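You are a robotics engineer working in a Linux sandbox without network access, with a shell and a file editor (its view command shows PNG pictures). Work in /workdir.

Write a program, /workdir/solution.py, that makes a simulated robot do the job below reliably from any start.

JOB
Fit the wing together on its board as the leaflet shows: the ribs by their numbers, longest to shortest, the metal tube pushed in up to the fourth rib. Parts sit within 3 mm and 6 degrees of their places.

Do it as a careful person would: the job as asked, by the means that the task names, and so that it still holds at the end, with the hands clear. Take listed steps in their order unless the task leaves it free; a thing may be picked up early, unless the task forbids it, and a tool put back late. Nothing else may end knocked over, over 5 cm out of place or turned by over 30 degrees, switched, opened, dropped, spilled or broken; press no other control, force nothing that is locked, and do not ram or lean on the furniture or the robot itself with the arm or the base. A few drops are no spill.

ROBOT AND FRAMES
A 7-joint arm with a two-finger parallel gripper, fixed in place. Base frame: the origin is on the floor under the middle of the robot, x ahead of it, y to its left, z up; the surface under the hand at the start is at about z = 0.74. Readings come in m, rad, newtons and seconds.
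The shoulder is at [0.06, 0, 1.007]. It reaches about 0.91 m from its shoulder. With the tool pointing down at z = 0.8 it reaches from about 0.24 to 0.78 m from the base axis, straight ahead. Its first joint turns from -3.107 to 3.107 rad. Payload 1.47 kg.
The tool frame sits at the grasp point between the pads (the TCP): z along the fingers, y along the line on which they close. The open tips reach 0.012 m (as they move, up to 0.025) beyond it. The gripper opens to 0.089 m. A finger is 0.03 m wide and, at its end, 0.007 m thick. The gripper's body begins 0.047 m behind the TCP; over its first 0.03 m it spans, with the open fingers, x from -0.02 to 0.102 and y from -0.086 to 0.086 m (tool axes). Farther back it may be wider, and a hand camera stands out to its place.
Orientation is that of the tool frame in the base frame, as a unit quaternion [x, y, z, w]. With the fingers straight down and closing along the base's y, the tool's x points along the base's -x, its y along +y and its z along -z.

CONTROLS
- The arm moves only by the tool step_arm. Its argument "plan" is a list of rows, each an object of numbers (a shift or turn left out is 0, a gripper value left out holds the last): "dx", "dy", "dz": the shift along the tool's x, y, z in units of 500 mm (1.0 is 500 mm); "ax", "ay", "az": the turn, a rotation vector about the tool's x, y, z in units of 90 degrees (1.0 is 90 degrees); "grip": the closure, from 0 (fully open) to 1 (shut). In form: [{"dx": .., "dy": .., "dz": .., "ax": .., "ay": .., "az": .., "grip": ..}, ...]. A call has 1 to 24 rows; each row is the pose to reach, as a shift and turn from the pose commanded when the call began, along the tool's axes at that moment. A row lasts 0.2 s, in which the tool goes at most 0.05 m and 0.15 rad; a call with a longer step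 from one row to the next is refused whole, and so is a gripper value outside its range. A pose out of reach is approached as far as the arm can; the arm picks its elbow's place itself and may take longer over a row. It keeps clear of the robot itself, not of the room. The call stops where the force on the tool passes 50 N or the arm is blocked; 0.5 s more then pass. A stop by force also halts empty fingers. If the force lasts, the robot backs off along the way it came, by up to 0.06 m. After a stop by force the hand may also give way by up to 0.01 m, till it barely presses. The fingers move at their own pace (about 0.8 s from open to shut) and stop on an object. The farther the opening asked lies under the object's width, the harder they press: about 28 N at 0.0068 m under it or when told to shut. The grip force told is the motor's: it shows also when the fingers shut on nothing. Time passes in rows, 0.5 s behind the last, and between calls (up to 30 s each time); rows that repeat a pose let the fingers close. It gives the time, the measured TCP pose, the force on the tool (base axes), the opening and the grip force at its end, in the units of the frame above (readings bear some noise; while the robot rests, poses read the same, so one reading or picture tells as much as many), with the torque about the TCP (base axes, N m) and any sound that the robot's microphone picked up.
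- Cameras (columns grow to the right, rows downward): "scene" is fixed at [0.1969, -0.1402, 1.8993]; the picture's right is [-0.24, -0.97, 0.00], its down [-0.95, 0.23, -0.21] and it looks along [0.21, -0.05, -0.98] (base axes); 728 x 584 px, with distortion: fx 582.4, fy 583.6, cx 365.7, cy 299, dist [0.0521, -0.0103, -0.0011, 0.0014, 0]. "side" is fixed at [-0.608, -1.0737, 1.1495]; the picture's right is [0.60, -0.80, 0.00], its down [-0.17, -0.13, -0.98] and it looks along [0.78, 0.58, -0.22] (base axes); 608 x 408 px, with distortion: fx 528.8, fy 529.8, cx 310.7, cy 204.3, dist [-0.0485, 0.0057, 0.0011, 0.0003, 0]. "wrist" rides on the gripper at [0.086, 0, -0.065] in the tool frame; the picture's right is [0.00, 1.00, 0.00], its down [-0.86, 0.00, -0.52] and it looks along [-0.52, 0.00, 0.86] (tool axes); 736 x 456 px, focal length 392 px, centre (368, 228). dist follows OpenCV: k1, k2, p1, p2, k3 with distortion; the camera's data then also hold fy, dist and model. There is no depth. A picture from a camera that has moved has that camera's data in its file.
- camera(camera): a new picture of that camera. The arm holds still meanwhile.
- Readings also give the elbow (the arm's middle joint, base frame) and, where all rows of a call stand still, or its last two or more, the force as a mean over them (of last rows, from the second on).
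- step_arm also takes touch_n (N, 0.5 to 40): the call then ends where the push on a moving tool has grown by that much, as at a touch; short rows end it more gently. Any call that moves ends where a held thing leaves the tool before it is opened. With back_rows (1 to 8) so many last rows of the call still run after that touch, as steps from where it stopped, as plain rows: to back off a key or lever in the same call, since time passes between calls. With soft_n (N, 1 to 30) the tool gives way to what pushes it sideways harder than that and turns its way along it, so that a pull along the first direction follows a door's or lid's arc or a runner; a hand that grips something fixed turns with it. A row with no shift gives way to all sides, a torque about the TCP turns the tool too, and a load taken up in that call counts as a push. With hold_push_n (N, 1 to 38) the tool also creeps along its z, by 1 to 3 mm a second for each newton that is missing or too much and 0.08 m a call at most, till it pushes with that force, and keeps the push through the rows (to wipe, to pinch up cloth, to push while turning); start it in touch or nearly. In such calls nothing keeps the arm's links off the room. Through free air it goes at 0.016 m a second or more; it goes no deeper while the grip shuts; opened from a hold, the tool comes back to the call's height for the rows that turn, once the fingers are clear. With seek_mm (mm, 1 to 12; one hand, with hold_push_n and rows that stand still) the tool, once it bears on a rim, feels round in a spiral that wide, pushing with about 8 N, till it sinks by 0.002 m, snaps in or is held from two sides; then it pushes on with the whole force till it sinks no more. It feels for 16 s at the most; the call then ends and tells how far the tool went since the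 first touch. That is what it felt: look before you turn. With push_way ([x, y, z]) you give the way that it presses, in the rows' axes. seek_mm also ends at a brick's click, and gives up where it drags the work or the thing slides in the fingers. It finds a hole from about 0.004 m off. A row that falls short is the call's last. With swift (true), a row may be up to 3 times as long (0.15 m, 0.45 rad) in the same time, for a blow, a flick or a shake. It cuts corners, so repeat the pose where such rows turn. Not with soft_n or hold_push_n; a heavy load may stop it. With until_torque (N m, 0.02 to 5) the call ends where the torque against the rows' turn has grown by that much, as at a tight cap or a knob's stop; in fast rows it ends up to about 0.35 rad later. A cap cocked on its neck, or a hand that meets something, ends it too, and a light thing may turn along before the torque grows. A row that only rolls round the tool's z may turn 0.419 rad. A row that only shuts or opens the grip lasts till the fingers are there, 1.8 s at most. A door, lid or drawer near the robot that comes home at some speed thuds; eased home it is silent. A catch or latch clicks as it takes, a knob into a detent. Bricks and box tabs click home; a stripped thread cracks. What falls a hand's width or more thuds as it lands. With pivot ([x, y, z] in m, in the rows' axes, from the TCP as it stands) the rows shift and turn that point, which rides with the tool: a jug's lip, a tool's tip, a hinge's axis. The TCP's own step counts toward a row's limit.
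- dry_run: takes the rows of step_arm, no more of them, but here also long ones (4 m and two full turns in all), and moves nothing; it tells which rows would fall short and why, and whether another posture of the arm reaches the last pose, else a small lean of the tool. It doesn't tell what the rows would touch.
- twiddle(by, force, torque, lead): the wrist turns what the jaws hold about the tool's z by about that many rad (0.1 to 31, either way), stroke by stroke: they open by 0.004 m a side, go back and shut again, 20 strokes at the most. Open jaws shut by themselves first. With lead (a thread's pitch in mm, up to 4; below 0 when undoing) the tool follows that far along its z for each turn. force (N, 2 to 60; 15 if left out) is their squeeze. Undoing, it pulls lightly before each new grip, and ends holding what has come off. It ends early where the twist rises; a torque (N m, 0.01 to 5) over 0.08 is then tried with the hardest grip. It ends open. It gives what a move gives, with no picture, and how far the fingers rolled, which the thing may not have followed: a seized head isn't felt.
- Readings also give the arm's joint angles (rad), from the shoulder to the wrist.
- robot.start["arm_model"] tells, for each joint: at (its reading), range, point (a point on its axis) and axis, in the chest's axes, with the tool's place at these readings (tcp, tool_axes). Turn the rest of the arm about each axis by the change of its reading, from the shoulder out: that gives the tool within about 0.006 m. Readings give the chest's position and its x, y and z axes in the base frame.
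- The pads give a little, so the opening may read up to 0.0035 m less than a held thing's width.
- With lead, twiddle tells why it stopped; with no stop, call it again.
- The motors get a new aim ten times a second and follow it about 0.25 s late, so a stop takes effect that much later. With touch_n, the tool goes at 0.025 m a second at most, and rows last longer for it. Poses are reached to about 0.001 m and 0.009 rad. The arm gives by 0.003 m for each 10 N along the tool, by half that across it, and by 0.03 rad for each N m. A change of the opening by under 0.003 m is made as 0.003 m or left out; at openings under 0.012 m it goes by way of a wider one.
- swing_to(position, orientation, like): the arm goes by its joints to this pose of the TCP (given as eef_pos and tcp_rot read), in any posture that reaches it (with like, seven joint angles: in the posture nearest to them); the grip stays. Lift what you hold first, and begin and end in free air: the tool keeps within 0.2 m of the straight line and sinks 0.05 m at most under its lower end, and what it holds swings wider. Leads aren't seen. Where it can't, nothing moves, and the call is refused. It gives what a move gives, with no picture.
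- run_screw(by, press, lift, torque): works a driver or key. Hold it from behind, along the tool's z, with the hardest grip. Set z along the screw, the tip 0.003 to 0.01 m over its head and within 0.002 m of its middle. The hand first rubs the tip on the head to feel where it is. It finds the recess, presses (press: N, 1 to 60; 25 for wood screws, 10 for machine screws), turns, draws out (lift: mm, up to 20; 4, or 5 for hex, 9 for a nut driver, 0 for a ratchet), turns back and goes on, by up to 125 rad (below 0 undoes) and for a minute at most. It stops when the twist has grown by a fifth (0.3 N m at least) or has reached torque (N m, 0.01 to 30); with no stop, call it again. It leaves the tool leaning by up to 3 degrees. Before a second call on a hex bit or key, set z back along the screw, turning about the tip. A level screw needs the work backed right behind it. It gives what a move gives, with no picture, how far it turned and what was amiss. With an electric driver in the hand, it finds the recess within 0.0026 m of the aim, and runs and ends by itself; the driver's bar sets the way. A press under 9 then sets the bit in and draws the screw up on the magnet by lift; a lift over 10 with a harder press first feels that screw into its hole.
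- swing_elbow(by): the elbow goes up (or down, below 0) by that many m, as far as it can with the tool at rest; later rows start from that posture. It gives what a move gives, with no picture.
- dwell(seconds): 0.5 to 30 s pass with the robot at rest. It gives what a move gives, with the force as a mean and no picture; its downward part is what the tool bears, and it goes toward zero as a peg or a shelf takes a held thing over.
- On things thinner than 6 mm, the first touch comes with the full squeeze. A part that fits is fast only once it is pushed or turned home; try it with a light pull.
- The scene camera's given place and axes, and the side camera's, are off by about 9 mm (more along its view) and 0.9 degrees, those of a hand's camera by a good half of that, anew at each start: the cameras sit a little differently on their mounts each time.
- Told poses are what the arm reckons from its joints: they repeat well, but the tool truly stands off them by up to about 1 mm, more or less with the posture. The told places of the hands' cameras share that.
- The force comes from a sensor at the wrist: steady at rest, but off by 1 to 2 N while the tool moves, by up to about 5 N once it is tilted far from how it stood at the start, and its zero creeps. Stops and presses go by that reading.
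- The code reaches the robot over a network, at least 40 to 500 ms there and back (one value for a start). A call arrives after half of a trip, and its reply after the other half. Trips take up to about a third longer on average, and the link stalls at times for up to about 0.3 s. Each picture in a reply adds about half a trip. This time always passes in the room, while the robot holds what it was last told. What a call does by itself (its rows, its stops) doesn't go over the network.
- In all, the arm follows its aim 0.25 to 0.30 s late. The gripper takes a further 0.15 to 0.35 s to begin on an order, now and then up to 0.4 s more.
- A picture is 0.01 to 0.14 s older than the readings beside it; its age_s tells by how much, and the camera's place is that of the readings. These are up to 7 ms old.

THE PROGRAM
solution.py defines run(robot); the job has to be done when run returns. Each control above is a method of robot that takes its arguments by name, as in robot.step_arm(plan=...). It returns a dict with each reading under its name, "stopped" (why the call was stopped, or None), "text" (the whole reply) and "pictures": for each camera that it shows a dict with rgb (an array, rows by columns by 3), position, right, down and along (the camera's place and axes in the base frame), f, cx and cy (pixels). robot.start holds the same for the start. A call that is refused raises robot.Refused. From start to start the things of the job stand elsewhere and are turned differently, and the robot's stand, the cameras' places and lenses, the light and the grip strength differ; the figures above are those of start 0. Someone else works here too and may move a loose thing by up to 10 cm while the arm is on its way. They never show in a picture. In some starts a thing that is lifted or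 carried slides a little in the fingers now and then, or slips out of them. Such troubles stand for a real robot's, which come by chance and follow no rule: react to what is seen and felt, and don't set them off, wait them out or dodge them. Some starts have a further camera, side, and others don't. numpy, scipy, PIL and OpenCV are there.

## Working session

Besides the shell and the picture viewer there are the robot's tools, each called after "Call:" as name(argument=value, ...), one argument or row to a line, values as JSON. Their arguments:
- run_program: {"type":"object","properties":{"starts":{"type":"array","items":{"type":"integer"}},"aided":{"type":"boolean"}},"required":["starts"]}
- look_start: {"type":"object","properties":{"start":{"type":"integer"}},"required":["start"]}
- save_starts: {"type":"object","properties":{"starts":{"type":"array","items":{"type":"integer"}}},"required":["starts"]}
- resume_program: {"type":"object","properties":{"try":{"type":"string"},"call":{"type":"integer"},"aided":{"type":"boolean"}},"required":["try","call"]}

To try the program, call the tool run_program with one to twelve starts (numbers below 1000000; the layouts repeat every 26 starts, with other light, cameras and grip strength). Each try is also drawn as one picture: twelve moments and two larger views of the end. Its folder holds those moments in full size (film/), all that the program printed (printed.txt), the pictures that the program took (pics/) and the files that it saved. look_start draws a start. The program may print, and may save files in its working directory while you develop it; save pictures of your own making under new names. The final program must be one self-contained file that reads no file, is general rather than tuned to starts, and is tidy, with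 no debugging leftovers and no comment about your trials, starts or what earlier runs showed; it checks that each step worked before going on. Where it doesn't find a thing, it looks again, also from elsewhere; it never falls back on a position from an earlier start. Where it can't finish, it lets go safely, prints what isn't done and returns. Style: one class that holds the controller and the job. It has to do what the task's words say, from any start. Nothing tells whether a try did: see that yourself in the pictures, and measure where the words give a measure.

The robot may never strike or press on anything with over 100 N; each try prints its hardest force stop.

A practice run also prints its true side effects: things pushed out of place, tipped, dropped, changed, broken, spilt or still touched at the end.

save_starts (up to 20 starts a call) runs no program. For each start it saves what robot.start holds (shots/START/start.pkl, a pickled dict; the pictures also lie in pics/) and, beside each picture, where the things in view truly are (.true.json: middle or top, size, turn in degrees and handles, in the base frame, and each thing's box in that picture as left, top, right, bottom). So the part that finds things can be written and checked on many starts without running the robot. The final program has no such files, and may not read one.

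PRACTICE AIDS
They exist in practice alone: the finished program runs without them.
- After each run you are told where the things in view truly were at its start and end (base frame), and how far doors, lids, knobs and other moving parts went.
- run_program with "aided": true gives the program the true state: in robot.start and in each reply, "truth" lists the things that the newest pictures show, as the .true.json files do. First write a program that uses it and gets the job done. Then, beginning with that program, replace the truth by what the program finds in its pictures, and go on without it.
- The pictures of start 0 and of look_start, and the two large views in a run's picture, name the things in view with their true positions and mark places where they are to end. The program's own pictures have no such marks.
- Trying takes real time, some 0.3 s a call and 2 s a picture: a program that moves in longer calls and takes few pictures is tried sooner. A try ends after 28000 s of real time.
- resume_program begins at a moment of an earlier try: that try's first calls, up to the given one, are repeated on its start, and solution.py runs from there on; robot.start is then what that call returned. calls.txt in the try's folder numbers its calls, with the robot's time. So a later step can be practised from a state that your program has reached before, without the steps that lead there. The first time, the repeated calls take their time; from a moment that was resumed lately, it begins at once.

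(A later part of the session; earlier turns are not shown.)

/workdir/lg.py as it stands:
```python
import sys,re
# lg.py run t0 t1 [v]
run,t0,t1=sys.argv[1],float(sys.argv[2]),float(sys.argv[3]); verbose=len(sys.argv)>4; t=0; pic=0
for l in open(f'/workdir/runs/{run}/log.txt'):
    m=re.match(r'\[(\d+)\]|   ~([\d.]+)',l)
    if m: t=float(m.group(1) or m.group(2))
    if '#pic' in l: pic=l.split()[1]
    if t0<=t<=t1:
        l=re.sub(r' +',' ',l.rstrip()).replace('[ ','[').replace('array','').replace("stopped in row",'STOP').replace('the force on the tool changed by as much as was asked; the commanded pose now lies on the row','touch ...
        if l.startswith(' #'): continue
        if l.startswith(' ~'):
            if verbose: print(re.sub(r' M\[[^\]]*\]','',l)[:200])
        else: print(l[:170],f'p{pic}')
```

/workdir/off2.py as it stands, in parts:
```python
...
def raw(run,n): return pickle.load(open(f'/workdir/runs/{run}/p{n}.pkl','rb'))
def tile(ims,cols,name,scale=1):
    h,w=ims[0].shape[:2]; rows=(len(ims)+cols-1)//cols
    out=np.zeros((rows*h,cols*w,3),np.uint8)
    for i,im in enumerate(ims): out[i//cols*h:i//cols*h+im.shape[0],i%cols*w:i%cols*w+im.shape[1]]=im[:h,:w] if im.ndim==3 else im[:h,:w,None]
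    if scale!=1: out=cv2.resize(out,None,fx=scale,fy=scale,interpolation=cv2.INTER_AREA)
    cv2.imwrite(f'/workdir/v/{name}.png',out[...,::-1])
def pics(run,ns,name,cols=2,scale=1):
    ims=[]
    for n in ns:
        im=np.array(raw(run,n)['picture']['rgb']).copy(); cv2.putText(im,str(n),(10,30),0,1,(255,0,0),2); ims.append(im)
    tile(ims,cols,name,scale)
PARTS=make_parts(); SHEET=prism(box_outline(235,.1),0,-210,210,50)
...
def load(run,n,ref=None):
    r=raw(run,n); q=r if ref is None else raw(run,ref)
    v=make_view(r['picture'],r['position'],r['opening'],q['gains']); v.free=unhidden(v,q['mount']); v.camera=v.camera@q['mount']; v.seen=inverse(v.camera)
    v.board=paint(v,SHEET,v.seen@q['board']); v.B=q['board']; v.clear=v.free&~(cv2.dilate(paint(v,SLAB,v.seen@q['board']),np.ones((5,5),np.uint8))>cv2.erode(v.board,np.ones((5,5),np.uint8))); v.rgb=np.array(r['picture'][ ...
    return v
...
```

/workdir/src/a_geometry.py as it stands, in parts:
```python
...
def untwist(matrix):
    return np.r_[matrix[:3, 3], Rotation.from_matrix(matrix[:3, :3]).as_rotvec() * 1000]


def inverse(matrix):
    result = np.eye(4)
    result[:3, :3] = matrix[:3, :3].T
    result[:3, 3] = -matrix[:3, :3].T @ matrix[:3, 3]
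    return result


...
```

View /workdir/v/a.png

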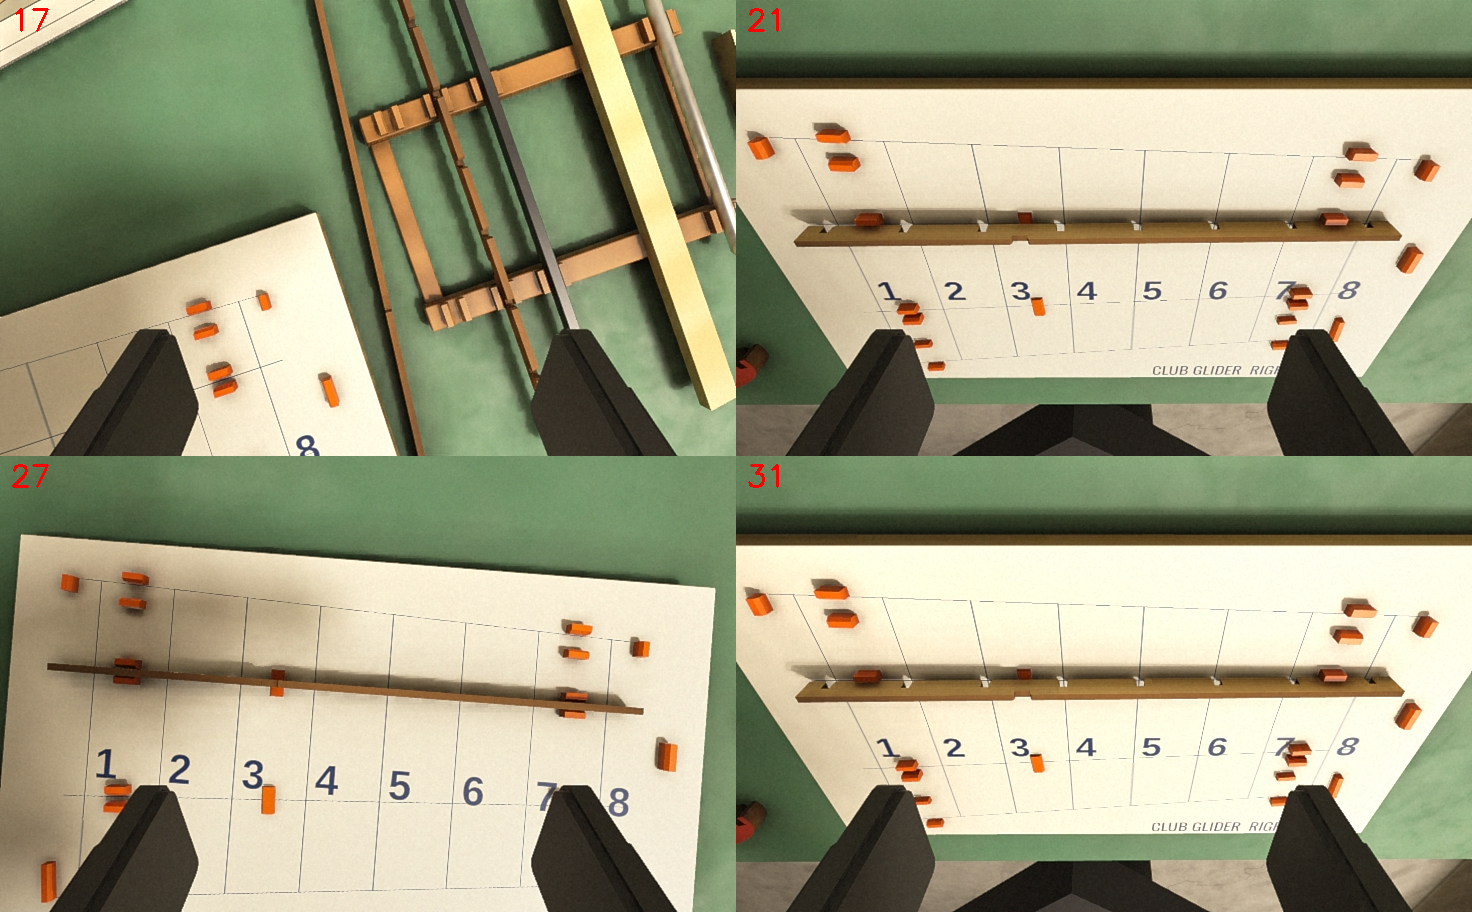

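```bash
cd /workdir && for s in 5 9 11; do echo == $s; t=$(grep "DROPPED tip" runs/026_start$s/log.txt | tr -d '[' | cut -d']' -f1); python lg.py 026_start$s $t $((t+130)) | cut -c1-150 | head -16; done
```

```text
== 5
[763] DROPPED tip block 0.41 p81
[763] TROUBLE tip block dropped on purpose p81
[766] ===== tip block p81
[772] guesses [(1.68, ([307., 344.]))] p82
[784] identified tip block 0 [313.6 341.1 761.3] ypr[-11.3 -5.3 7.9] 0.98 p84
[784] grip 7.29 [0. 0. 35.7] ypr[0. 0. 180.] [310.2 340.7 796.7] ypr[-11.3 -5.3 180. ] 30.0 p84
[792] hover [-0.2 -0.5 0.7 0. -0. -10.8] 169 p85
[797] TROUBLE tip block the fingers did not get round it p85
[800] ===== tip block p85
[807] guesses [(1.56, ([300., 314.]))] p86
[819] identified tip block 0 [304.5 319.8 749.4] ypr[-33.7 -7. 31.9] 0.96 p88
[819] grip 10.06 [-8.5 0. 37.3] ypr[0. -20.1 180. ] [283.4 310.2 779.9] ypr[-45.1 -23.8 -145.1] 30.0 p88
[827] hover [-0. 0.3 0.4 0. -0. 5.6] 202 p89
[828] TROUBLE tip block the hand did not get to it p89
[831] ===== tip block p89
[839] guesses [(1.58, ([300., 316.]))] p90
== 9
[734] DROPPED tip block 0.47 p74
[734] TROUBLE tip block dropped on purpose p74
[737] ===== tip block p74
[744] guesses [] p75
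[752] guesses [] p76
[759] guesses [] p77
[766] guesses [] p78
[776] guesses [] p79
[782] guesses [] p80
[790] guesses [] p81
[799] guesses [] p82
[806] guesses [] p83
[813] guesses [(1.71, ([190., 460.]))] p84
[829] identified tip block 0 [197.1 451.6 770.1] ypr[-6.9 -5.9 10.9] 0.94 p86
[829] grip 8.75 [0. 0. 35.7] ypr[0. 0. 180.] [193.3 450.6 805.4] ypr[-6.9 -5.9 180. ] 30.0 p86
[838] hover [-0.5 -0.9 0.3 0. 0. -16.9] 130 p87
== 11
[1702] DROPPED tip block 0.69 p209
[1702] TROUBLE tip block dropped on purpose p209
[1705] ===== tip block p209
[1710] guesses [] p210
[1716] guesses [] p211
[1722] guesses [] p212
[1728] guesses [] p213
[1734] guesses [] p214
[1740] guesses [] p215
[1748] guesses [] p216
[1757] guesses [] p217
[1763] guesses [] p218
[1768] guesses [] p219
[1775] guesses [] p220
[1775] TROUBLE tip block it is nowhere to be seen p220
[1778] ===== tip block p220
```

```bash
cd /workdir && python -c "
from off2 import *
ims=[]
for r,n in [('026_start5',83),('026_start5',84),('026_start5',87),('026_start9',75),('026_start9',85),('026_start9',86),('026_start11',210),('026_start11',213),('026_start9',88)]:
    im=np.array(raw(r,n)['picture']['rgb']).copy(); cv2.putText(im,r[4:]+'/'+str(n),(10,30),0,1,(255,0,0),2); ims.append(im)
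tile(ims,3,'a',0.75)"; python lg.py 026_start9 829 1100 | cut -c1-150 | head -24;  python lg.py 026_start5 784 830 v | cut -c1-220
```

```text
[829] identified tip block 0 [197.1 451.6 770.1] ypr[-6.9 -5.9 10.9] 0.94 p86
[829] grip 8.75 [0. 0. 35.7] ypr[0. 0. 180.] [193.3 450.6 805.4] ypr[-6.9 -5.9 180. ] 30.0 p86
[838] hover [-0.5 -0.9 0.3 0. 0. -16.9] 130 p87
[843] TROUBLE tip block the fingers did not get round it p87
[846] ===== tip block p87
[854] guesses [] p88
[863] guesses [] p89
[870] guesses [] p90
[878] guesses [] p91
[886] guesses [] p92
[894] guesses [] p93
[902] guesses [] p94
[911] guesses [] p95
[918] guesses [] p96
[925] guesses [] p97
[934] guesses [] p98
[934] TROUBLE tip block it is nowhere to be seen p98
[938] ===== tip block p98
[946] guesses [] p99
[954] guesses [] p100
[961] guesses [] p101
[968] guesses [] p102
[977] guesses [] p103
[984] guesses [] p104
[784] identified tip block 0 [313.6 341.1 761.3] ypr[-11.3 -5.3 7.9] 0.98 p84
[784] grip 7.29 [0. 0. 35.7] ypr[0. 0. 180.] [310.2 340.7 796.7] ypr[-11.3 -5.3 180. ] 30.0 p84
 ~787.6 at [302.3 342.3 865. ] h-11 e[-0.6 -0. 0.3 -0.7 2.9 -0.7] F[-0.6, 0.4, -0.4] o39.1 g0.1
 ~790.2 at [302.3 342.3 865. ] h-11 e[-0.1 0.2 0.3 -1.1 -1.1 -0.7] F[-0.2, 0.4, -0.1] o39.1 g0.1 swing
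 ~791.1 at [302.3 342.3 848.5] h-11 e[-0. -0. 0.4 0.9 -1.3 -0.6] F[-0.3, 0.9, -0.2] o39.1 g0.1
[792] hover [-0.2 -0.5 0.7 0. -0. -10.8] 169 p85
 ~793.4 at [307.3 340.8 825.3] h-12 e[-0.4 0.3 -0. 0.5 -1.4 -1.5] F[-0.7, 0.7, -0.1] o39.1 g0.1
 ~795.5 at [309.8 340.3 797.4] h-12 e[-0.2 -0.4 0. 0.5 -1.4 -1.5] F[-0.4, 0.5, 0.2] o39.1 g0.0 {5}
 ~797.2 at [309.8 340.3 797.4] h-12 e[0.3 -2.3 -3.6 6.7 0. -3.2] F[-0.8, 1.5, 6.8] o0.0 g21.8
[797] TROUBLE tip block the fingers did not get round it p85
 ~798.9 at [309.8 340.3 797.4] h-12 e[0.3 -2. -3.7 6.7 0. -3.2] F[-0.2, 0.8, 0.2] o11.9 g0.1
 ~800.3 at [309.8 340.3 842.4] h-12 e[-0.4 0.3 -0. -0.8 4.8 -3.5] F[-0.5, 0.4, -0.2] o11.9 g0.0
[800] ===== tip block p85
 ~803.5 at [289.5 307.9 1069.9] h53 e[-0.5 0.4 -0.2 1.4 1.1 -1.2] F[-0.4, 0.7, 0.6] o88.7 g0.1
 ~805.0 at [289.5 307.9 1069.9] h53 e[-0.4 -0.3 0.1 1.7 -0.4 0.7] F[0.1, 0.7, 0.5] o88.7 g0.1 swing
 ~805.9 at [289.5 307.9 1069.9] h53 e[-0.4 -0.2 -0.1 0.9 1.3 0.5] F[0.2, 0.5, 0.6] o88.7 g0.2
[807] guesses [(1.56, ([300., 314.]))] p86
 ~809.5 at [308. 326.2 865. ] h56 e[-0.1 -0. -0.5 1.5 -1.1 -2.8] F[-0.6, 1.1, -0.1] o88.7 g0.0
 ~810.9 at [308. 326.2 865. ] h56 e[-0. -0. 0.4 0.6 0.6 -2.8] F[-0.6, 0.6, 0.0] o88.7 g0.1 swing
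 ~811.7 at [308. 326.2 843.1] h56 e[0.1 0.2 -0.3 1.5 -1.1 -2.8] F[-0.4, 0.8, -0.4] o88.7 g0.1
 ~815.0 at [293.5 305.8 910.8] h53 e[-0.5 0.4 -0.6 -3.6 2.5 -2. ] F[-0.2, 0.2, 0.0] o88.7 g0.0
 ~817.0 at [293.5 305.8 910.8] h53 e[0.1 -0.2 -0. 4.1 -3.1 -4.3] F[-0.1, 0.6, 0.3] o88.7 g0.1 swing
 ~817.9 at [293.5 305.8 910.8] h53 e[-0.1 -0.1 0.2 2.9 -1.2 -2.7] F[-0.1, 0.3, 0.4] o88.7 g0.1
[819] identified tip block 0 [304.5 319.8 749.4] ypr[-33.7 -7. 31.9] 0.96 p88
[819] grip 10.06 [-8.5 0. 37.3] ypr[0. -20.1 180. ] [283.4 310.2 779.9] ypr[-45.1 -23.8 -145.1] 30.0 p88
 ~823.2 at [243.3 308.3 865. ] h-45 e[-0.1 0.5 -0.3 3.3 -2.6 3.5] F[-0.6, 0.8, 0.1] o35.1 g0.0
 ~824.7 at [243.3 308.3 865. ] h-45 e[0.3 0.3 0.5 -1.2 -3.7 2.1] F[-0.5, 1.0, 0.5] o35.1 g0.0 swing
 ~826.2 at [243.3 308.3 814.6] h-45 e[0.1 0.9 0.2 2.1 -0.2 2.5] F[-0.5, 1.0, 0.6] o35.1 g0.0
[827] hover [-0. 0.3 0.4 0. -0. 5.6] 202 p89
 ~828.5 at [272.7 299.6 804. ] h-45 e[-19.6 -0.1 -24.2 -1.6 0.4 7.2] F[-0.4, 1.2, 0.7] o35.1 g0.1 out of reach, approached as far as the arm can: row 1 (row 1: the arm would meet the robot's body; sho
[828] TROUBLE tip block the hand did not get to it p89
 ~829.8 at [244.6 308.1 814.2] h-45 e[0.1 -0.1 -0. 0. 0. 0. ] F[-0.4, 1.0, 0.6] o43.2 g0.2
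```

View /workdir/v/a.png

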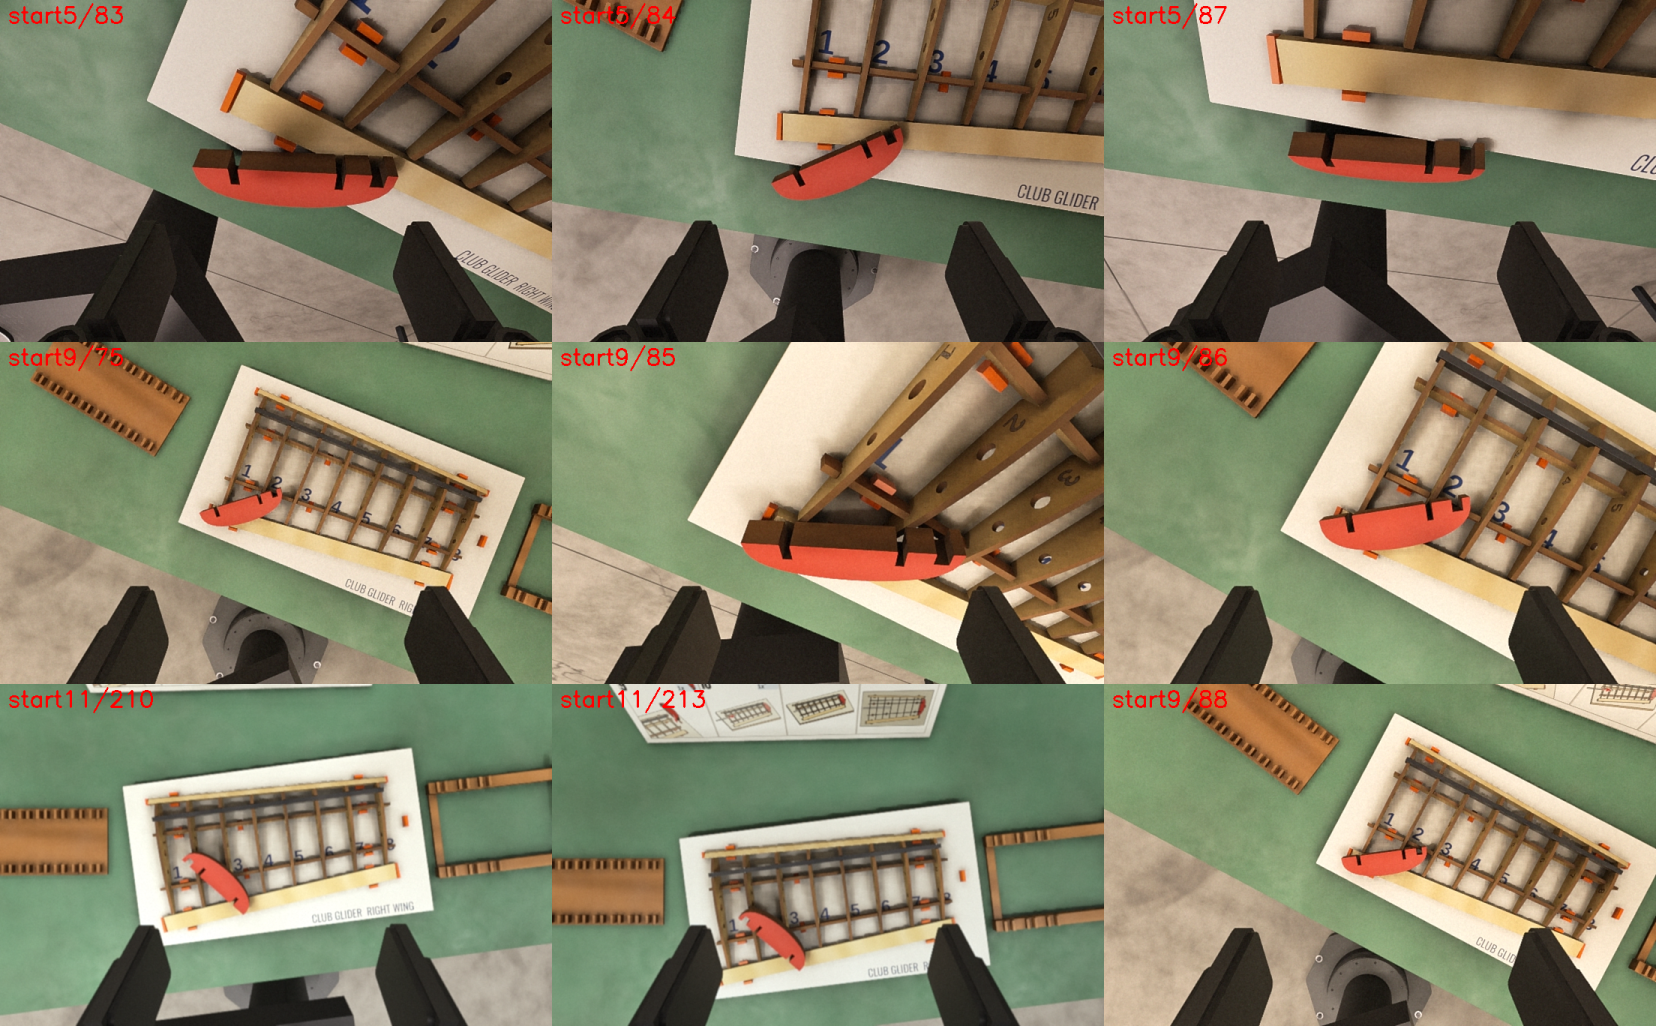

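```bash
cd /workdir && python - <<'E'
import pickle,numpy as np
for s in (25,40):
    d=pickle.load(open(f'shots/{s}/start.pkl','rb'))
    for k,p in d['pictures'].items():
        a=np.array(p['rgb']); print(s,k,a.mean((0,1)).round(1),a.std((0,1)).round(1),a.max())
E
ls runs | grep -E "start(25|40)$"
for s in 0 1 11; do echo == $s; t=$(grep "DROPPED rib" runs/026_start$s/log.txt | tr -d '[' | cut -d']' -f1); python lg.py 026_start$s $t $((t+420)) | grep -v -E "board|=====|in hand|guesses \[\]" | cut -c1-140 | head -42; done
```

```text
25 scene [5.9 6.  6.6] [1.2 1.2 1.2] 12
25 wrist [6.6 6.4 6.4] [2.1 2.1 2.1] 17
25 side [7.5 7.8 8. ] [1.1 1.1 1.1] 13
40 scene [5.  5.2 5.3] [0.9 0.9 0.9] 45
40 wrist [6.2 6.2 6.2] [1. 1. 1.] 11
40 side [7.5 6.8 6.4] [0.8 0.8 0.8] 11
006_start25
== 0
[308] DROPPED rib 2 0.43 p39
[308] TROUBLE rib 2 dropped on purpose p39
[315] guesses [(1.48, ([445., 129.]))] p40
[330] identified rib 2 -50 [445.9 132.8 747.1] ypr[-5.8 -0.9 18.7] 0.44 p42
[330] grip 4.05 [79.5 -1.3 24. ] ypr[0. 0. 180.] [524.2 120.5 769.6] ypr[-5.8 -0.9 180. ] 14.3 p42
[337] hover [0.3 -0.1 0.5 -0. 0. -2. ] 160 p43
[352] lowered [0.7 -0.4 -2.5 -0.1 1.8 2. ] p44
[354] TROUBLE rib 2 it still lies on its side p44
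[362] guesses [(1.43, ([423., -382.]))] p45
[376] identified rib 2 0 [411.6 -394.6 771.2] ypr[-176.6 8.4 -0. ] 0.25 p47
[392] identified rib 2 0 [428. -43.4 772.2] ypr[-0.1 -1.4 -0.1] 0.73 p49
[392] grip 0.0 [7. 0. 31.6] ypr[0. 0. 180.] [434.2 -43.4 803.9] ypr[-0.1 -1.4 180. ] 4.0 p49
[398] hover [0.3 -0.1 0.6 0. -0. -0. ] 185 p50
[411] lowered [0.3 0.3 -0.3 -6. -0.6 2.7] p51
[418] inspected rib 2 [0. -0.3 0.4 -0. -0.3 -1.2] 134 0.5 p52
[418] grip 0.0 [4. 0. 31.6] ypr[0. 0. 180.] [467. 290.1 775.6] ypr[-5.9 0. -180. ] 4.0 p52
[425] hover [0. 0.5 -0. -0. -0. -0.9] 2 p53
[425] TROUBLE rib 3 it is no longer where it was seen p53
[446] stray [461.1 299.2 745.9] ypr[-4.7 -0.8 -0. ] 26 0.3 p56
[446] grip 0.0 [4. 0. 31.6] ypr[0. 0. 180.] [464.9 298.9 777.5] ypr[-4.7 0. 180. ] 4.0 p56
[452] hover [-0.1 -0. -1.3 -0. -0. -6.4] 26 p57
[466] lowered [0.7 0. -4.6 -2.4 4.1 -0.6] p58
[469] lowered [0.2 -0.3 -11. -2.4 2.1 -0.6] p58
[473] lowered [0.4 0.5 -5. -2.4 -1.9 -0.6] p58
[477] lowered [0.4 -0.1 -4.6 -2.4 -1.9 -0.6] p58
[480] lowered [0.3 0. -11.8 -2.4 -1.9 -0.6] p58
[483] lowered [0.4 0.6 -12.2 -2.4 -1.9 -0.6] p58
[486] lowered [0.4 0.3 -11.6 -2.4 -1.9 -0.6] p58
[489] lowered [-0.1 -0.4 -12.2 -2.4 -1.9 -0.6] p58
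[493] lowered [0.1 0. -4.8 -2.4 -3.9 -0.6] p58
[501] inspected rib 3 [-0. -0.3 4.7 -0. 56.9 -3.1] 113 8.8 p59
[506] inspected rib 3 [-0. -0.1 4.4 -0. 59. -2.8] 99 8.7 p60
[506] TROUBLE rib 3 it does not sit in its place p60
[513] guesses [(1.53, ([442., 118.])), (1.46, ([424., -383.])), (1.57, ([446., -78.]))] p61
[528] identified rib 3 0 [441.6 -78.9 764.3] ypr[0. 5.1 -0. ] 0.56 p63
[528] grip 0.07 [-6. 0. 31.6] ypr[0. 0. 180.] [438.5 -78.9 796.2] ypr[0. 5.1 180. ] 4.0 p63
[535] hover [0.8 0.2 0.7 -0. -0. 0.3] 155 p64
[546] lowered [1. 0. -11.5 -2.3 -4.6 -1.5] p65
[550] lowered [1.2 0. -11.3 -2.3 -4.6 -1.5] p65
[553] lowered [1. -0.4 -11.5 -2.3 -4.6 -3.5] p65
[556] lowered [0.5 -0.3 -11.5 -2.3 -4.6 -1.5] p65
[558] lowered [0.7 0.2 -11.4 -2.3 -4.6 -3.5] p65
== 1
[509] DROPPED rib 8 0.74 p58
[509] TROUBLE rib 8 dropped on purpose p58
[517] guesses [(1.72, ([513., -284.]))] p59
[535] identified rib 8 0 [515.8 -289.1 740.2] ypr[-5.6 0.4 -0.1] 0.36 p61
[584] guesses [(1.59, ([513., -281.]))] p68
[601] identified rib 8 0 [514.1 -289.3 733.9] ypr[-5.6 11.7 -0.6] 0.29 p70
[662] guesses [(1.95, ([497., -486.])), (1.73, ([543., -302.])), (1.41, ([456., -416.])), (1.42, ([577., -427.]))] p78
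[677] identified rib 8 0 [496.8 -488.2 740.2] ypr[-5. 0.5 0.2] 0.38 p80
[691] identified rib 8 0 [542.9 -294.5 732.5] ypr[-179.6 -8.1 0. ] 0.26 p82
[704] identified rib 8 0 [573.2 -428.5 733.5] ypr[85. 7.7 0.1] 0.35 p84
[718] identified rib 8 0 [450.3 -410. 732.7] ypr[-95.3 10.2 -0.1] 0.34 p86
[722] swing refused it found no way there; nothing moved p86
[724] guesses [(1.48, ([542., -297.])), (1.42, ([452., -417.])), (1.55, ([581., -347.]))] p87
[739] identified rib 8 0 [580.6 -345.5 733.2] ypr[-95.1 7.1 -0. ] 0.27 p89
[754] identified rib 8 0 [545.9 -294.6 729.2] ypr[0.4 12.2 -0.1] 0.25 p91
[767] identified rib 8 0 [449.9 -414.4 733.2] ypr[-95.3 7.5 -0.1] 0.36 p93
[786] guesses [(1.61, ([496., -486.])), (1.45, ([459., -413.]))] p95
[799] identified rib 8 0 [497.5 -488.2 739.6] ypr[175. 4.9 -0.1] 0.36 p97
[813] identified rib 8 0 [461.1 -418.7 747.6] ypr[84.4 9. -0. ] 0.22 p99
[813] TROUBLE rib 8 it is nowhere to be seen p99
[823] guesses [(1.62, ([511., -282.]))] p100
[839] identified rib 8 0 [515.6 -289.1 739.3] ypr[-5.4 5.3 -0.3] 0.23 p102
[888] guesses [(1.59, ([544., -285.]))] p109
[906] identified rib 8 0 [542.5 -291.9 739.6] ypr[174.7 -0.2 0.1] 0.37 p111
== 11
[500] DROPPED rib 7 0.66 p59
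[500] TROUBLE rib 7 dropped on purpose p59
[507] guesses [(1.6, ([433., -282.]))] p60
[523] identified rib 7 0 [434.7 -285. 774.8] ypr[-0.8 -0.9 0.1] 0.31 p62
[563] guesses [(1.63, ([468., 40.]))] p68
[579] identified rib 7 90 [477.3 50.3 773.9] ypr[2.5 0.6 2.1] 0.33 p70
[600] guesses [(1.62, ([353., -424.])), (1.76, ([435., -282.]))] p73
[617] identified rib 7 0 [432.2 -284.7 725.4] ypr[-0.8 8.2 -0. ] 0.36 p75
[633] identified rib 7 0 [350.6 -431.8 732.3] ypr[-90.8 9.7 0.3] 0.37 p77
[706] guesses [(1.61, ([430., -481.])), (1.8, ([410., -291.])), (1.47, ([482., -431.])), (1.49, ([360., -429.]))] p87
[720] identified rib 7 0 [407.9 -284.4 724.9] ypr[179.5 4.2 -0. ] 0.34 p89
[735] identified rib 7 0 [427.5 -484.4 735.6] ypr[-0.9 5.5 0.2] 0.38 p91
[750] identified rib 7 0 [361.8 -426.2 745.9] ypr[89.2 6.7 -0.1] 0.34 p93
[767] identified rib 7 0 [486. -428.2 746.3] ypr[-90.6 9.1 -0. ] 0.36 p95
[778] guesses [(1.64, ([428., -481.])), (1.62, ([407., -291.])), (1.46, ([357., -427.])), (1.43, ([478., -429.])), (1.49, ([477., -340.]))] 
[792] identified rib 7 0 [427.8 -484.5 735.1] ypr[-0.9 5.4 0.2] 0.37 p98
[807] identified rib 7 0 [405.9 -284.2 725.3] ypr[-0.6 7.2 0.1] 0.35 p100
[821] identified rib 7 0 [476.2 -335.3 742.8] ypr[88.8 -1.3 -0.1] 0.22 p102
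[836] identified rib 7 0 [350.5 -432.4 731.8] ypr[-90.7 9.5 -0.1] 0.36 p104
[852] identified rib 7 0 [474.6 -433.7 732.1] ypr[-90.5 10. 0. ] 0.34 p106
[864] guesses [(1.77, ([409., -281.]))] p107
[880] identified rib 7 0 [407.9 -284.2 725.3] ypr[-0.7 6.7 0.1] 0.36 p109
[890] guesses [(1.8, ([431., -488.])), (1.5, ([483., -436.]))] p110
[904] identified rib 7 0 [428.6 -484.4 734.3] ypr[179.1 3.8 -0.1] 0.34 p112
[919] identified rib 7 0 [474.6 -431.9 731.9] ypr[89.4 7.3 0. ] 0.34 p114
[919] TROUBLE rib 7 it is nowhere to be seen p114
```

```bash
cd /workdir && ls runs/006_start25 runs/006_start25/pics | head -40; cat runs/006_start25/calls.txt | tail -5; python - <<'E'
import glob,cv2,numpy as np,pickle
for f in sorted(glob.glob('runs/006_start25/pics/*.png'))+sorted(glob.glob('runs/006_start25/film/*'))[:14]:
    a=cv2.imread(f); print(f[16:],a.mean().round(1),a.max())
ims=[]
for s in (25,40):
    d=pickle.load(open(f'shots/{s}/start.pkl','rb'))
    for k,p in d['pictures'].items():
        a=cv2.GaussianBlur(np.array(p['rgb']).astype(np.float32),(0,0),3); a=(a-np.median(a,(0,1)))*100+128
        ims.append(cv2.resize(np.clip(a,0,255).astype(np.uint8),(500,360)))
cv2.imwrite('v/a.png',np.vstack([np.hstack(ims[:3]),np.hstack(ims[3:])])[...,::-1])
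E
```

```text
runs/006_start25:
calls.txt
film
film.png
pics
printed.txt
solution.py

runs/006_start25/pics:
000_scene.json
000_scene.png
000_side.json
000_side.png
000_wrist.json
000_wrist.png
001_wrist.json
001_wrist.png
002_scene.json
002_scene.png
004_wrist.json
004_wrist.png
005_scene.json
005_scene.png
008_wrist.json
008_wrist.png
009_scene.json
009_scene.png
012_wrist.json
012_wrist.png
013_scene.json
013_scene.png
017_wrist.json
017_wrist.png
018_scene.json
018_scene.png
11 32.5 s camera
12 59.1 s dwell
13 63.2 s swing_to
14 63.2 s camera
15 63.4 s camera
/pics/000_scene.png 6.2 12
/pics/000_side.png 7.8 13
/pics/000_wrist.png 6.5 17
/pics/001_wrist.png 4.9 15
/pics/002_scene.png 6.2 12
/pics/004_wrist.png 5.3 16
/pics/005_scene.png 6.2 12
/pics/008_wrist.png 6.5 17
/pics/009_scene.png 6.2 13
/pics/012_wrist.png 5.9 16
/pics/013_scene.png 6.2 12
/pics/017_wrist.png 4.5 15
/pics/018_scene.png 6.2 12
/film/00_0s.png 4.7 6
/film/01_0s.png 4.7 6
/film/02_3s.png 4.7 6
/film/03_3s.png 4.7 6
/film/04_14s.png 4.7 6
/film/05_14s.png 4.7 6
/film/06_32s.png 4.7 6
/film/07_32s.png 4.7 6
/film/08_59s.png 4.7 6
/film/09_59s.png 4.7 6
/film/10_63s.png 4.7 6
/film/11_63s.png 4.7 6
```

View /workdir/v/a.png

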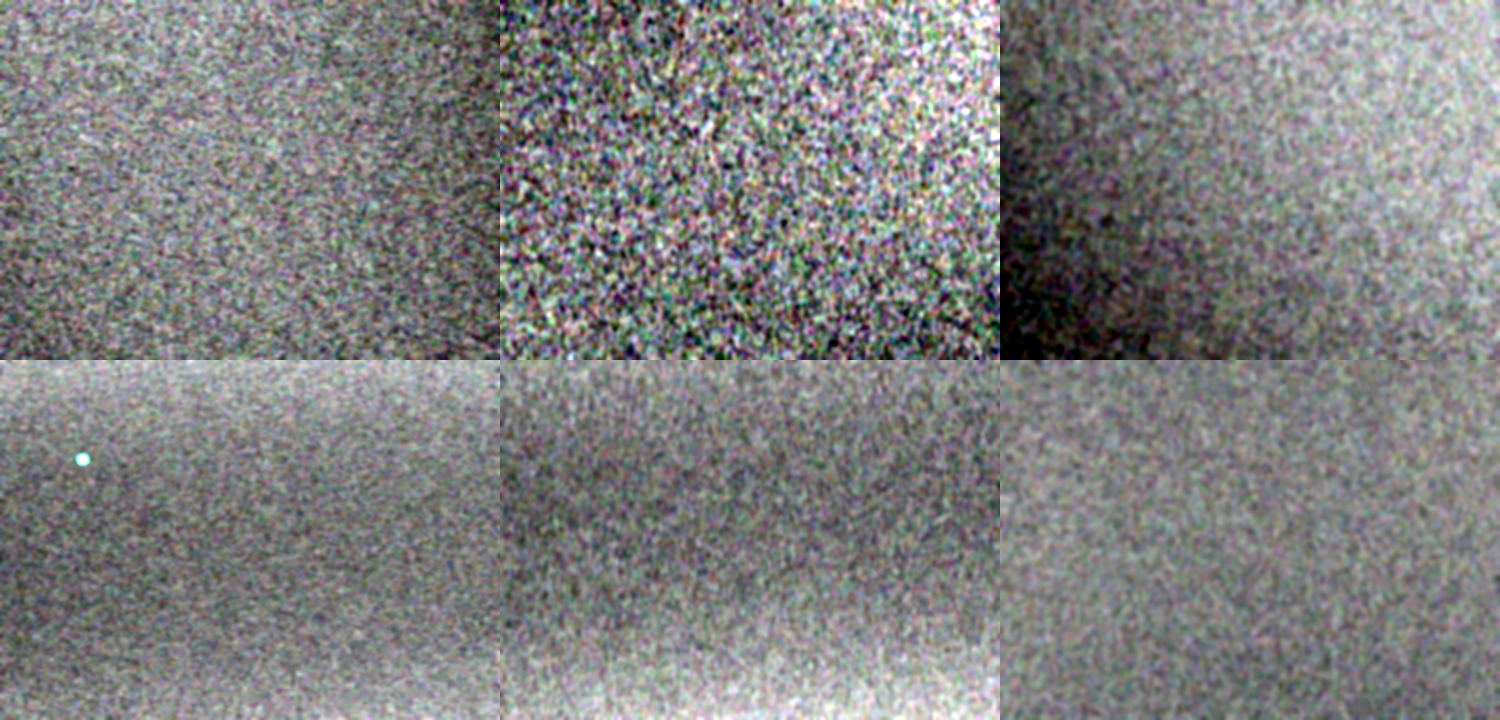

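```bash
cd /workdir && python -c "
from off2 import *
ims=[]
for r,n in [('026_start1',59),('026_start1',62),('026_start1',65),('026_start11',68),('026_start11',69),('026_start11',70),('026_start0',57),('026_start0',58),('026_start0',62)]:
    im=np.array(raw(r,n)['picture']['rgb']).copy(); cv2.putText(im,r[4:]+'/'+str(n),(10,30),0,1,(255,0,0),2); ims.append(im)
tile(ims,3,'a',0.8)"; python lg.py 026_start0 452 466
```

```text
[452] hover [-0.1 -0. -1.3 -0. -0. -6.4] 26 p57
[462] board [-0.16 -0.2 0.19 -0.23 0.36 -1.24] 218 p58
[462] in hand [0.73 0.15 -0. -0. 0. 0.48] 67 p58
[466] lowered [0.7 0. -4.6 -2.4 4.1 -0.6] p58
```

View /workdir/v/a.png

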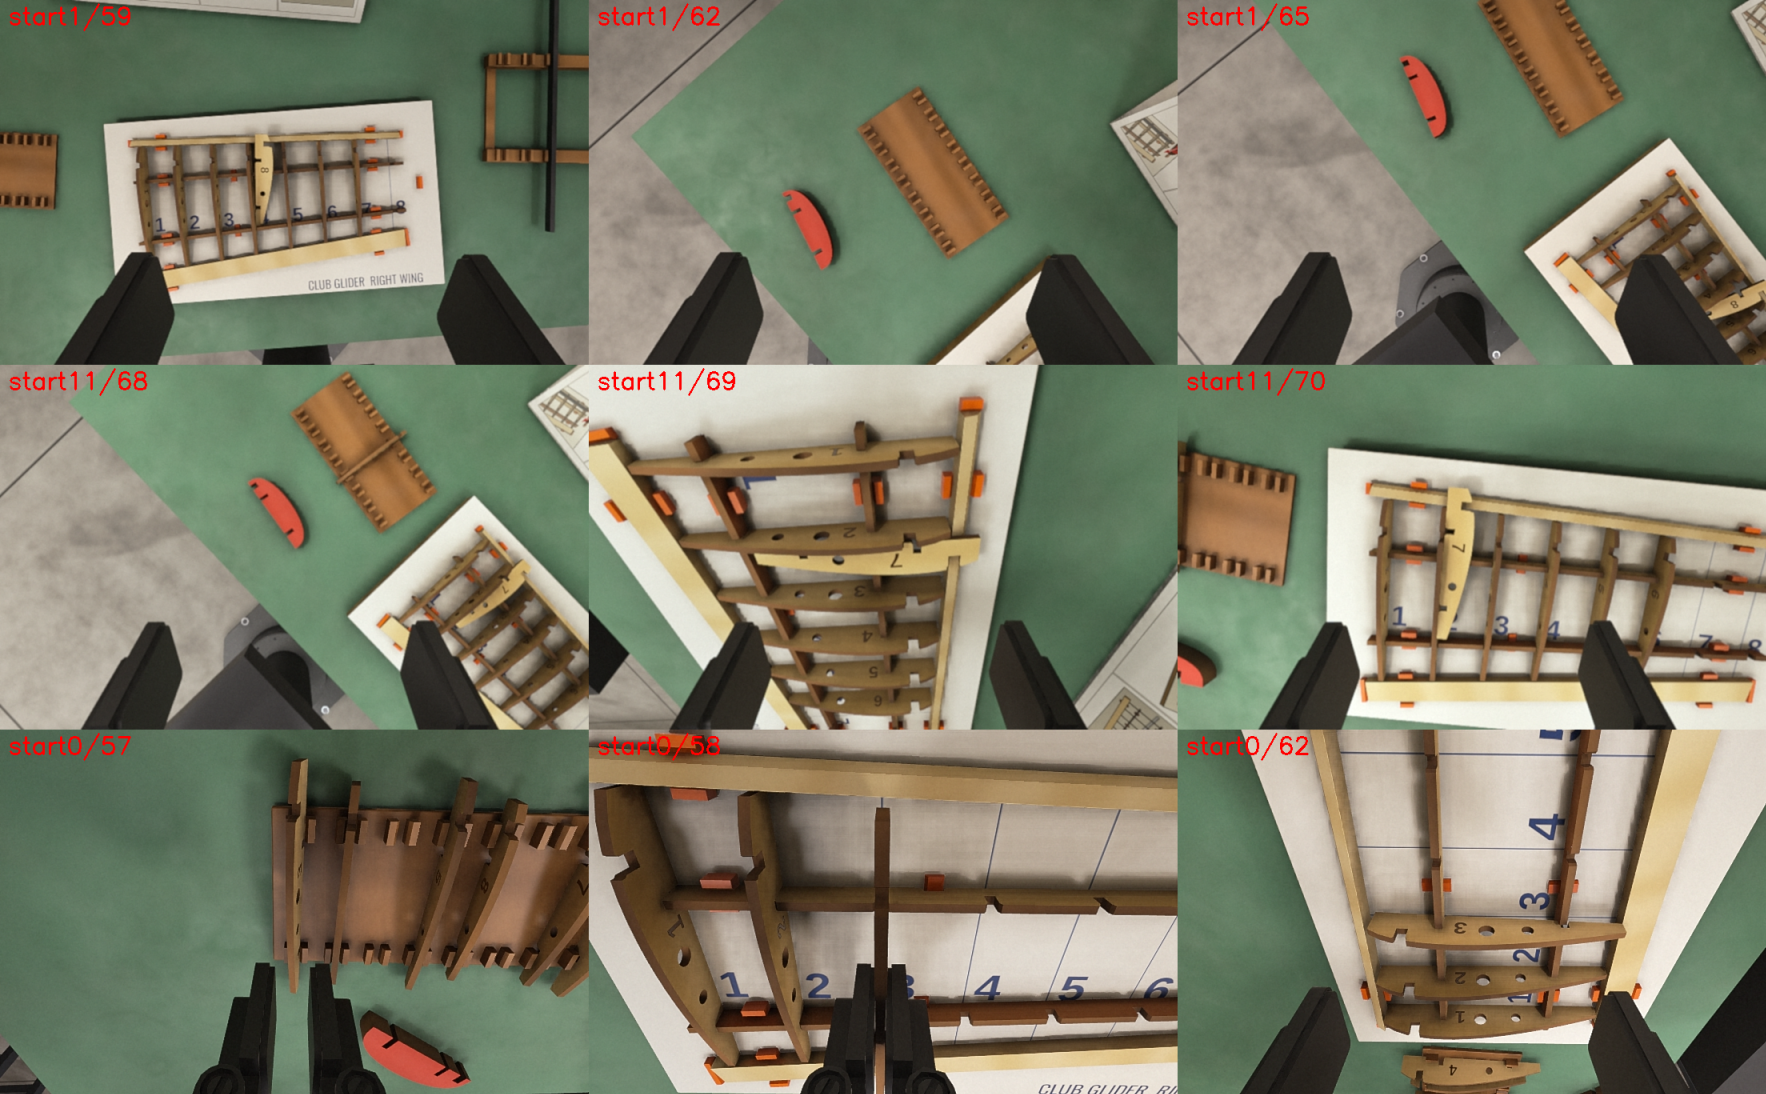

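```bash
cd /workdir && cat > t43.py <<'E'
from off2 import *
run='026_start0'
for n in (37,38,48,49,52,59,60,62,63):
    v=load(run,n); out=[]
    for p in PARTS[:6]:
        home=v.B@p.place
        place,c=fit(p,home,[v],[0.5,2,0.01,0.01,0.01,10])
        out.append(f"{p.name[:5]}{untwist(inverse(home)@place)[[0,1,5]].round(1)}{c}")
    print(n,*out)
pics(run,[59,60,63,65],'a',2,1)
E
python t43.py
```

```text
37 main [0.2 0.5 1.2]108 rear [0.6 0.6 1. ]103 leadi[0.3 0.4 0.5]78 trail[-0.   0.6  0.2]100 rib 1[ 0.  -0.4  3.6]36 rib 2[-0.  -3.4  2.7]0
38 main [-0.4 -0.4  0.8]165 rear [-0.3 -0.3  2. ]201 leadi[ 0.  -0.4  0.5]144 trail[-0.  -0.  -0.9]165 rib 1[-0.3  0.2  2.9]155 rib 2[0. 0. 0.]0
48 main [-0.2  0.5  1.6]77 rear [-0.3  0.5  2.2]83 leadi[-0.1  0.6  0.5]95 trail[-0.   0.9  0.2]93 rib 1[0.2 0.5 2.8]173 rib 2[ 0.1  1.9 -7.7]44
49 main [-0.4  0.2  1.6]217 rear [-0.5  0.3  2. ]224 leadi[0.1 0.5 0.1]179 trail[ 0.1  0.5 -0.7]196 rib 1[-0.1  0.5  3.8]170 rib 2[-0.  -3.8  5. ]7
52 main [ 0.2 -0.1  1.4]175 rear [0.  0.1 2.7]205 leadi[-0.   0.3  1.6]179 trail[-0.   0.5  0.3]159 rib 1[-0.  -0.2  2.4]154 rib 2[ 0.2 -0.5 -1.3]140
59 main [ -0.   -3.8 -24.3]162 rear [ 0.7 -0.1  0.9]212 leadi[-0.   0.4  0.8]184 trail[ 0.2 -0.3  1.2]144 rib 1[-0.3 -0.7 -3.4]71 rib 2[-0.1  0.6  8. ]84
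60 main [  0.   -4.1 -26.4]175 rear [ 0.4 -0.2  0.2]225 leadi[-0.1  0.3  0.1]217 trail[-0.  -0.4  0.5]170 rib 1[-0.3 -0.2 -4.1]67 rib 2[-0.7  1.  10.4]108
62 main [ -0.3  -1.9 -16.5]77 rear [-0.1  0.1  1. ]90 leadi[-0.2  0.5 -1. ]128 trail[ 0.  -0.   0.9]110 rib 1[ 0.5  0.4 -4.8]171 rib 2[0.1 1.5 9.1]137
63 main [ -0.1  -3.2 -22.5]199 rear [-0.1  0.  -0.8]221 leadi[ 0.   0.4 -1. ]227 trail[ 0.  -0.1 -0.2]192 rib 1[ 0.4 -0.  -3.3]172 rib 2[-0.2  0.6  4.1]155
```

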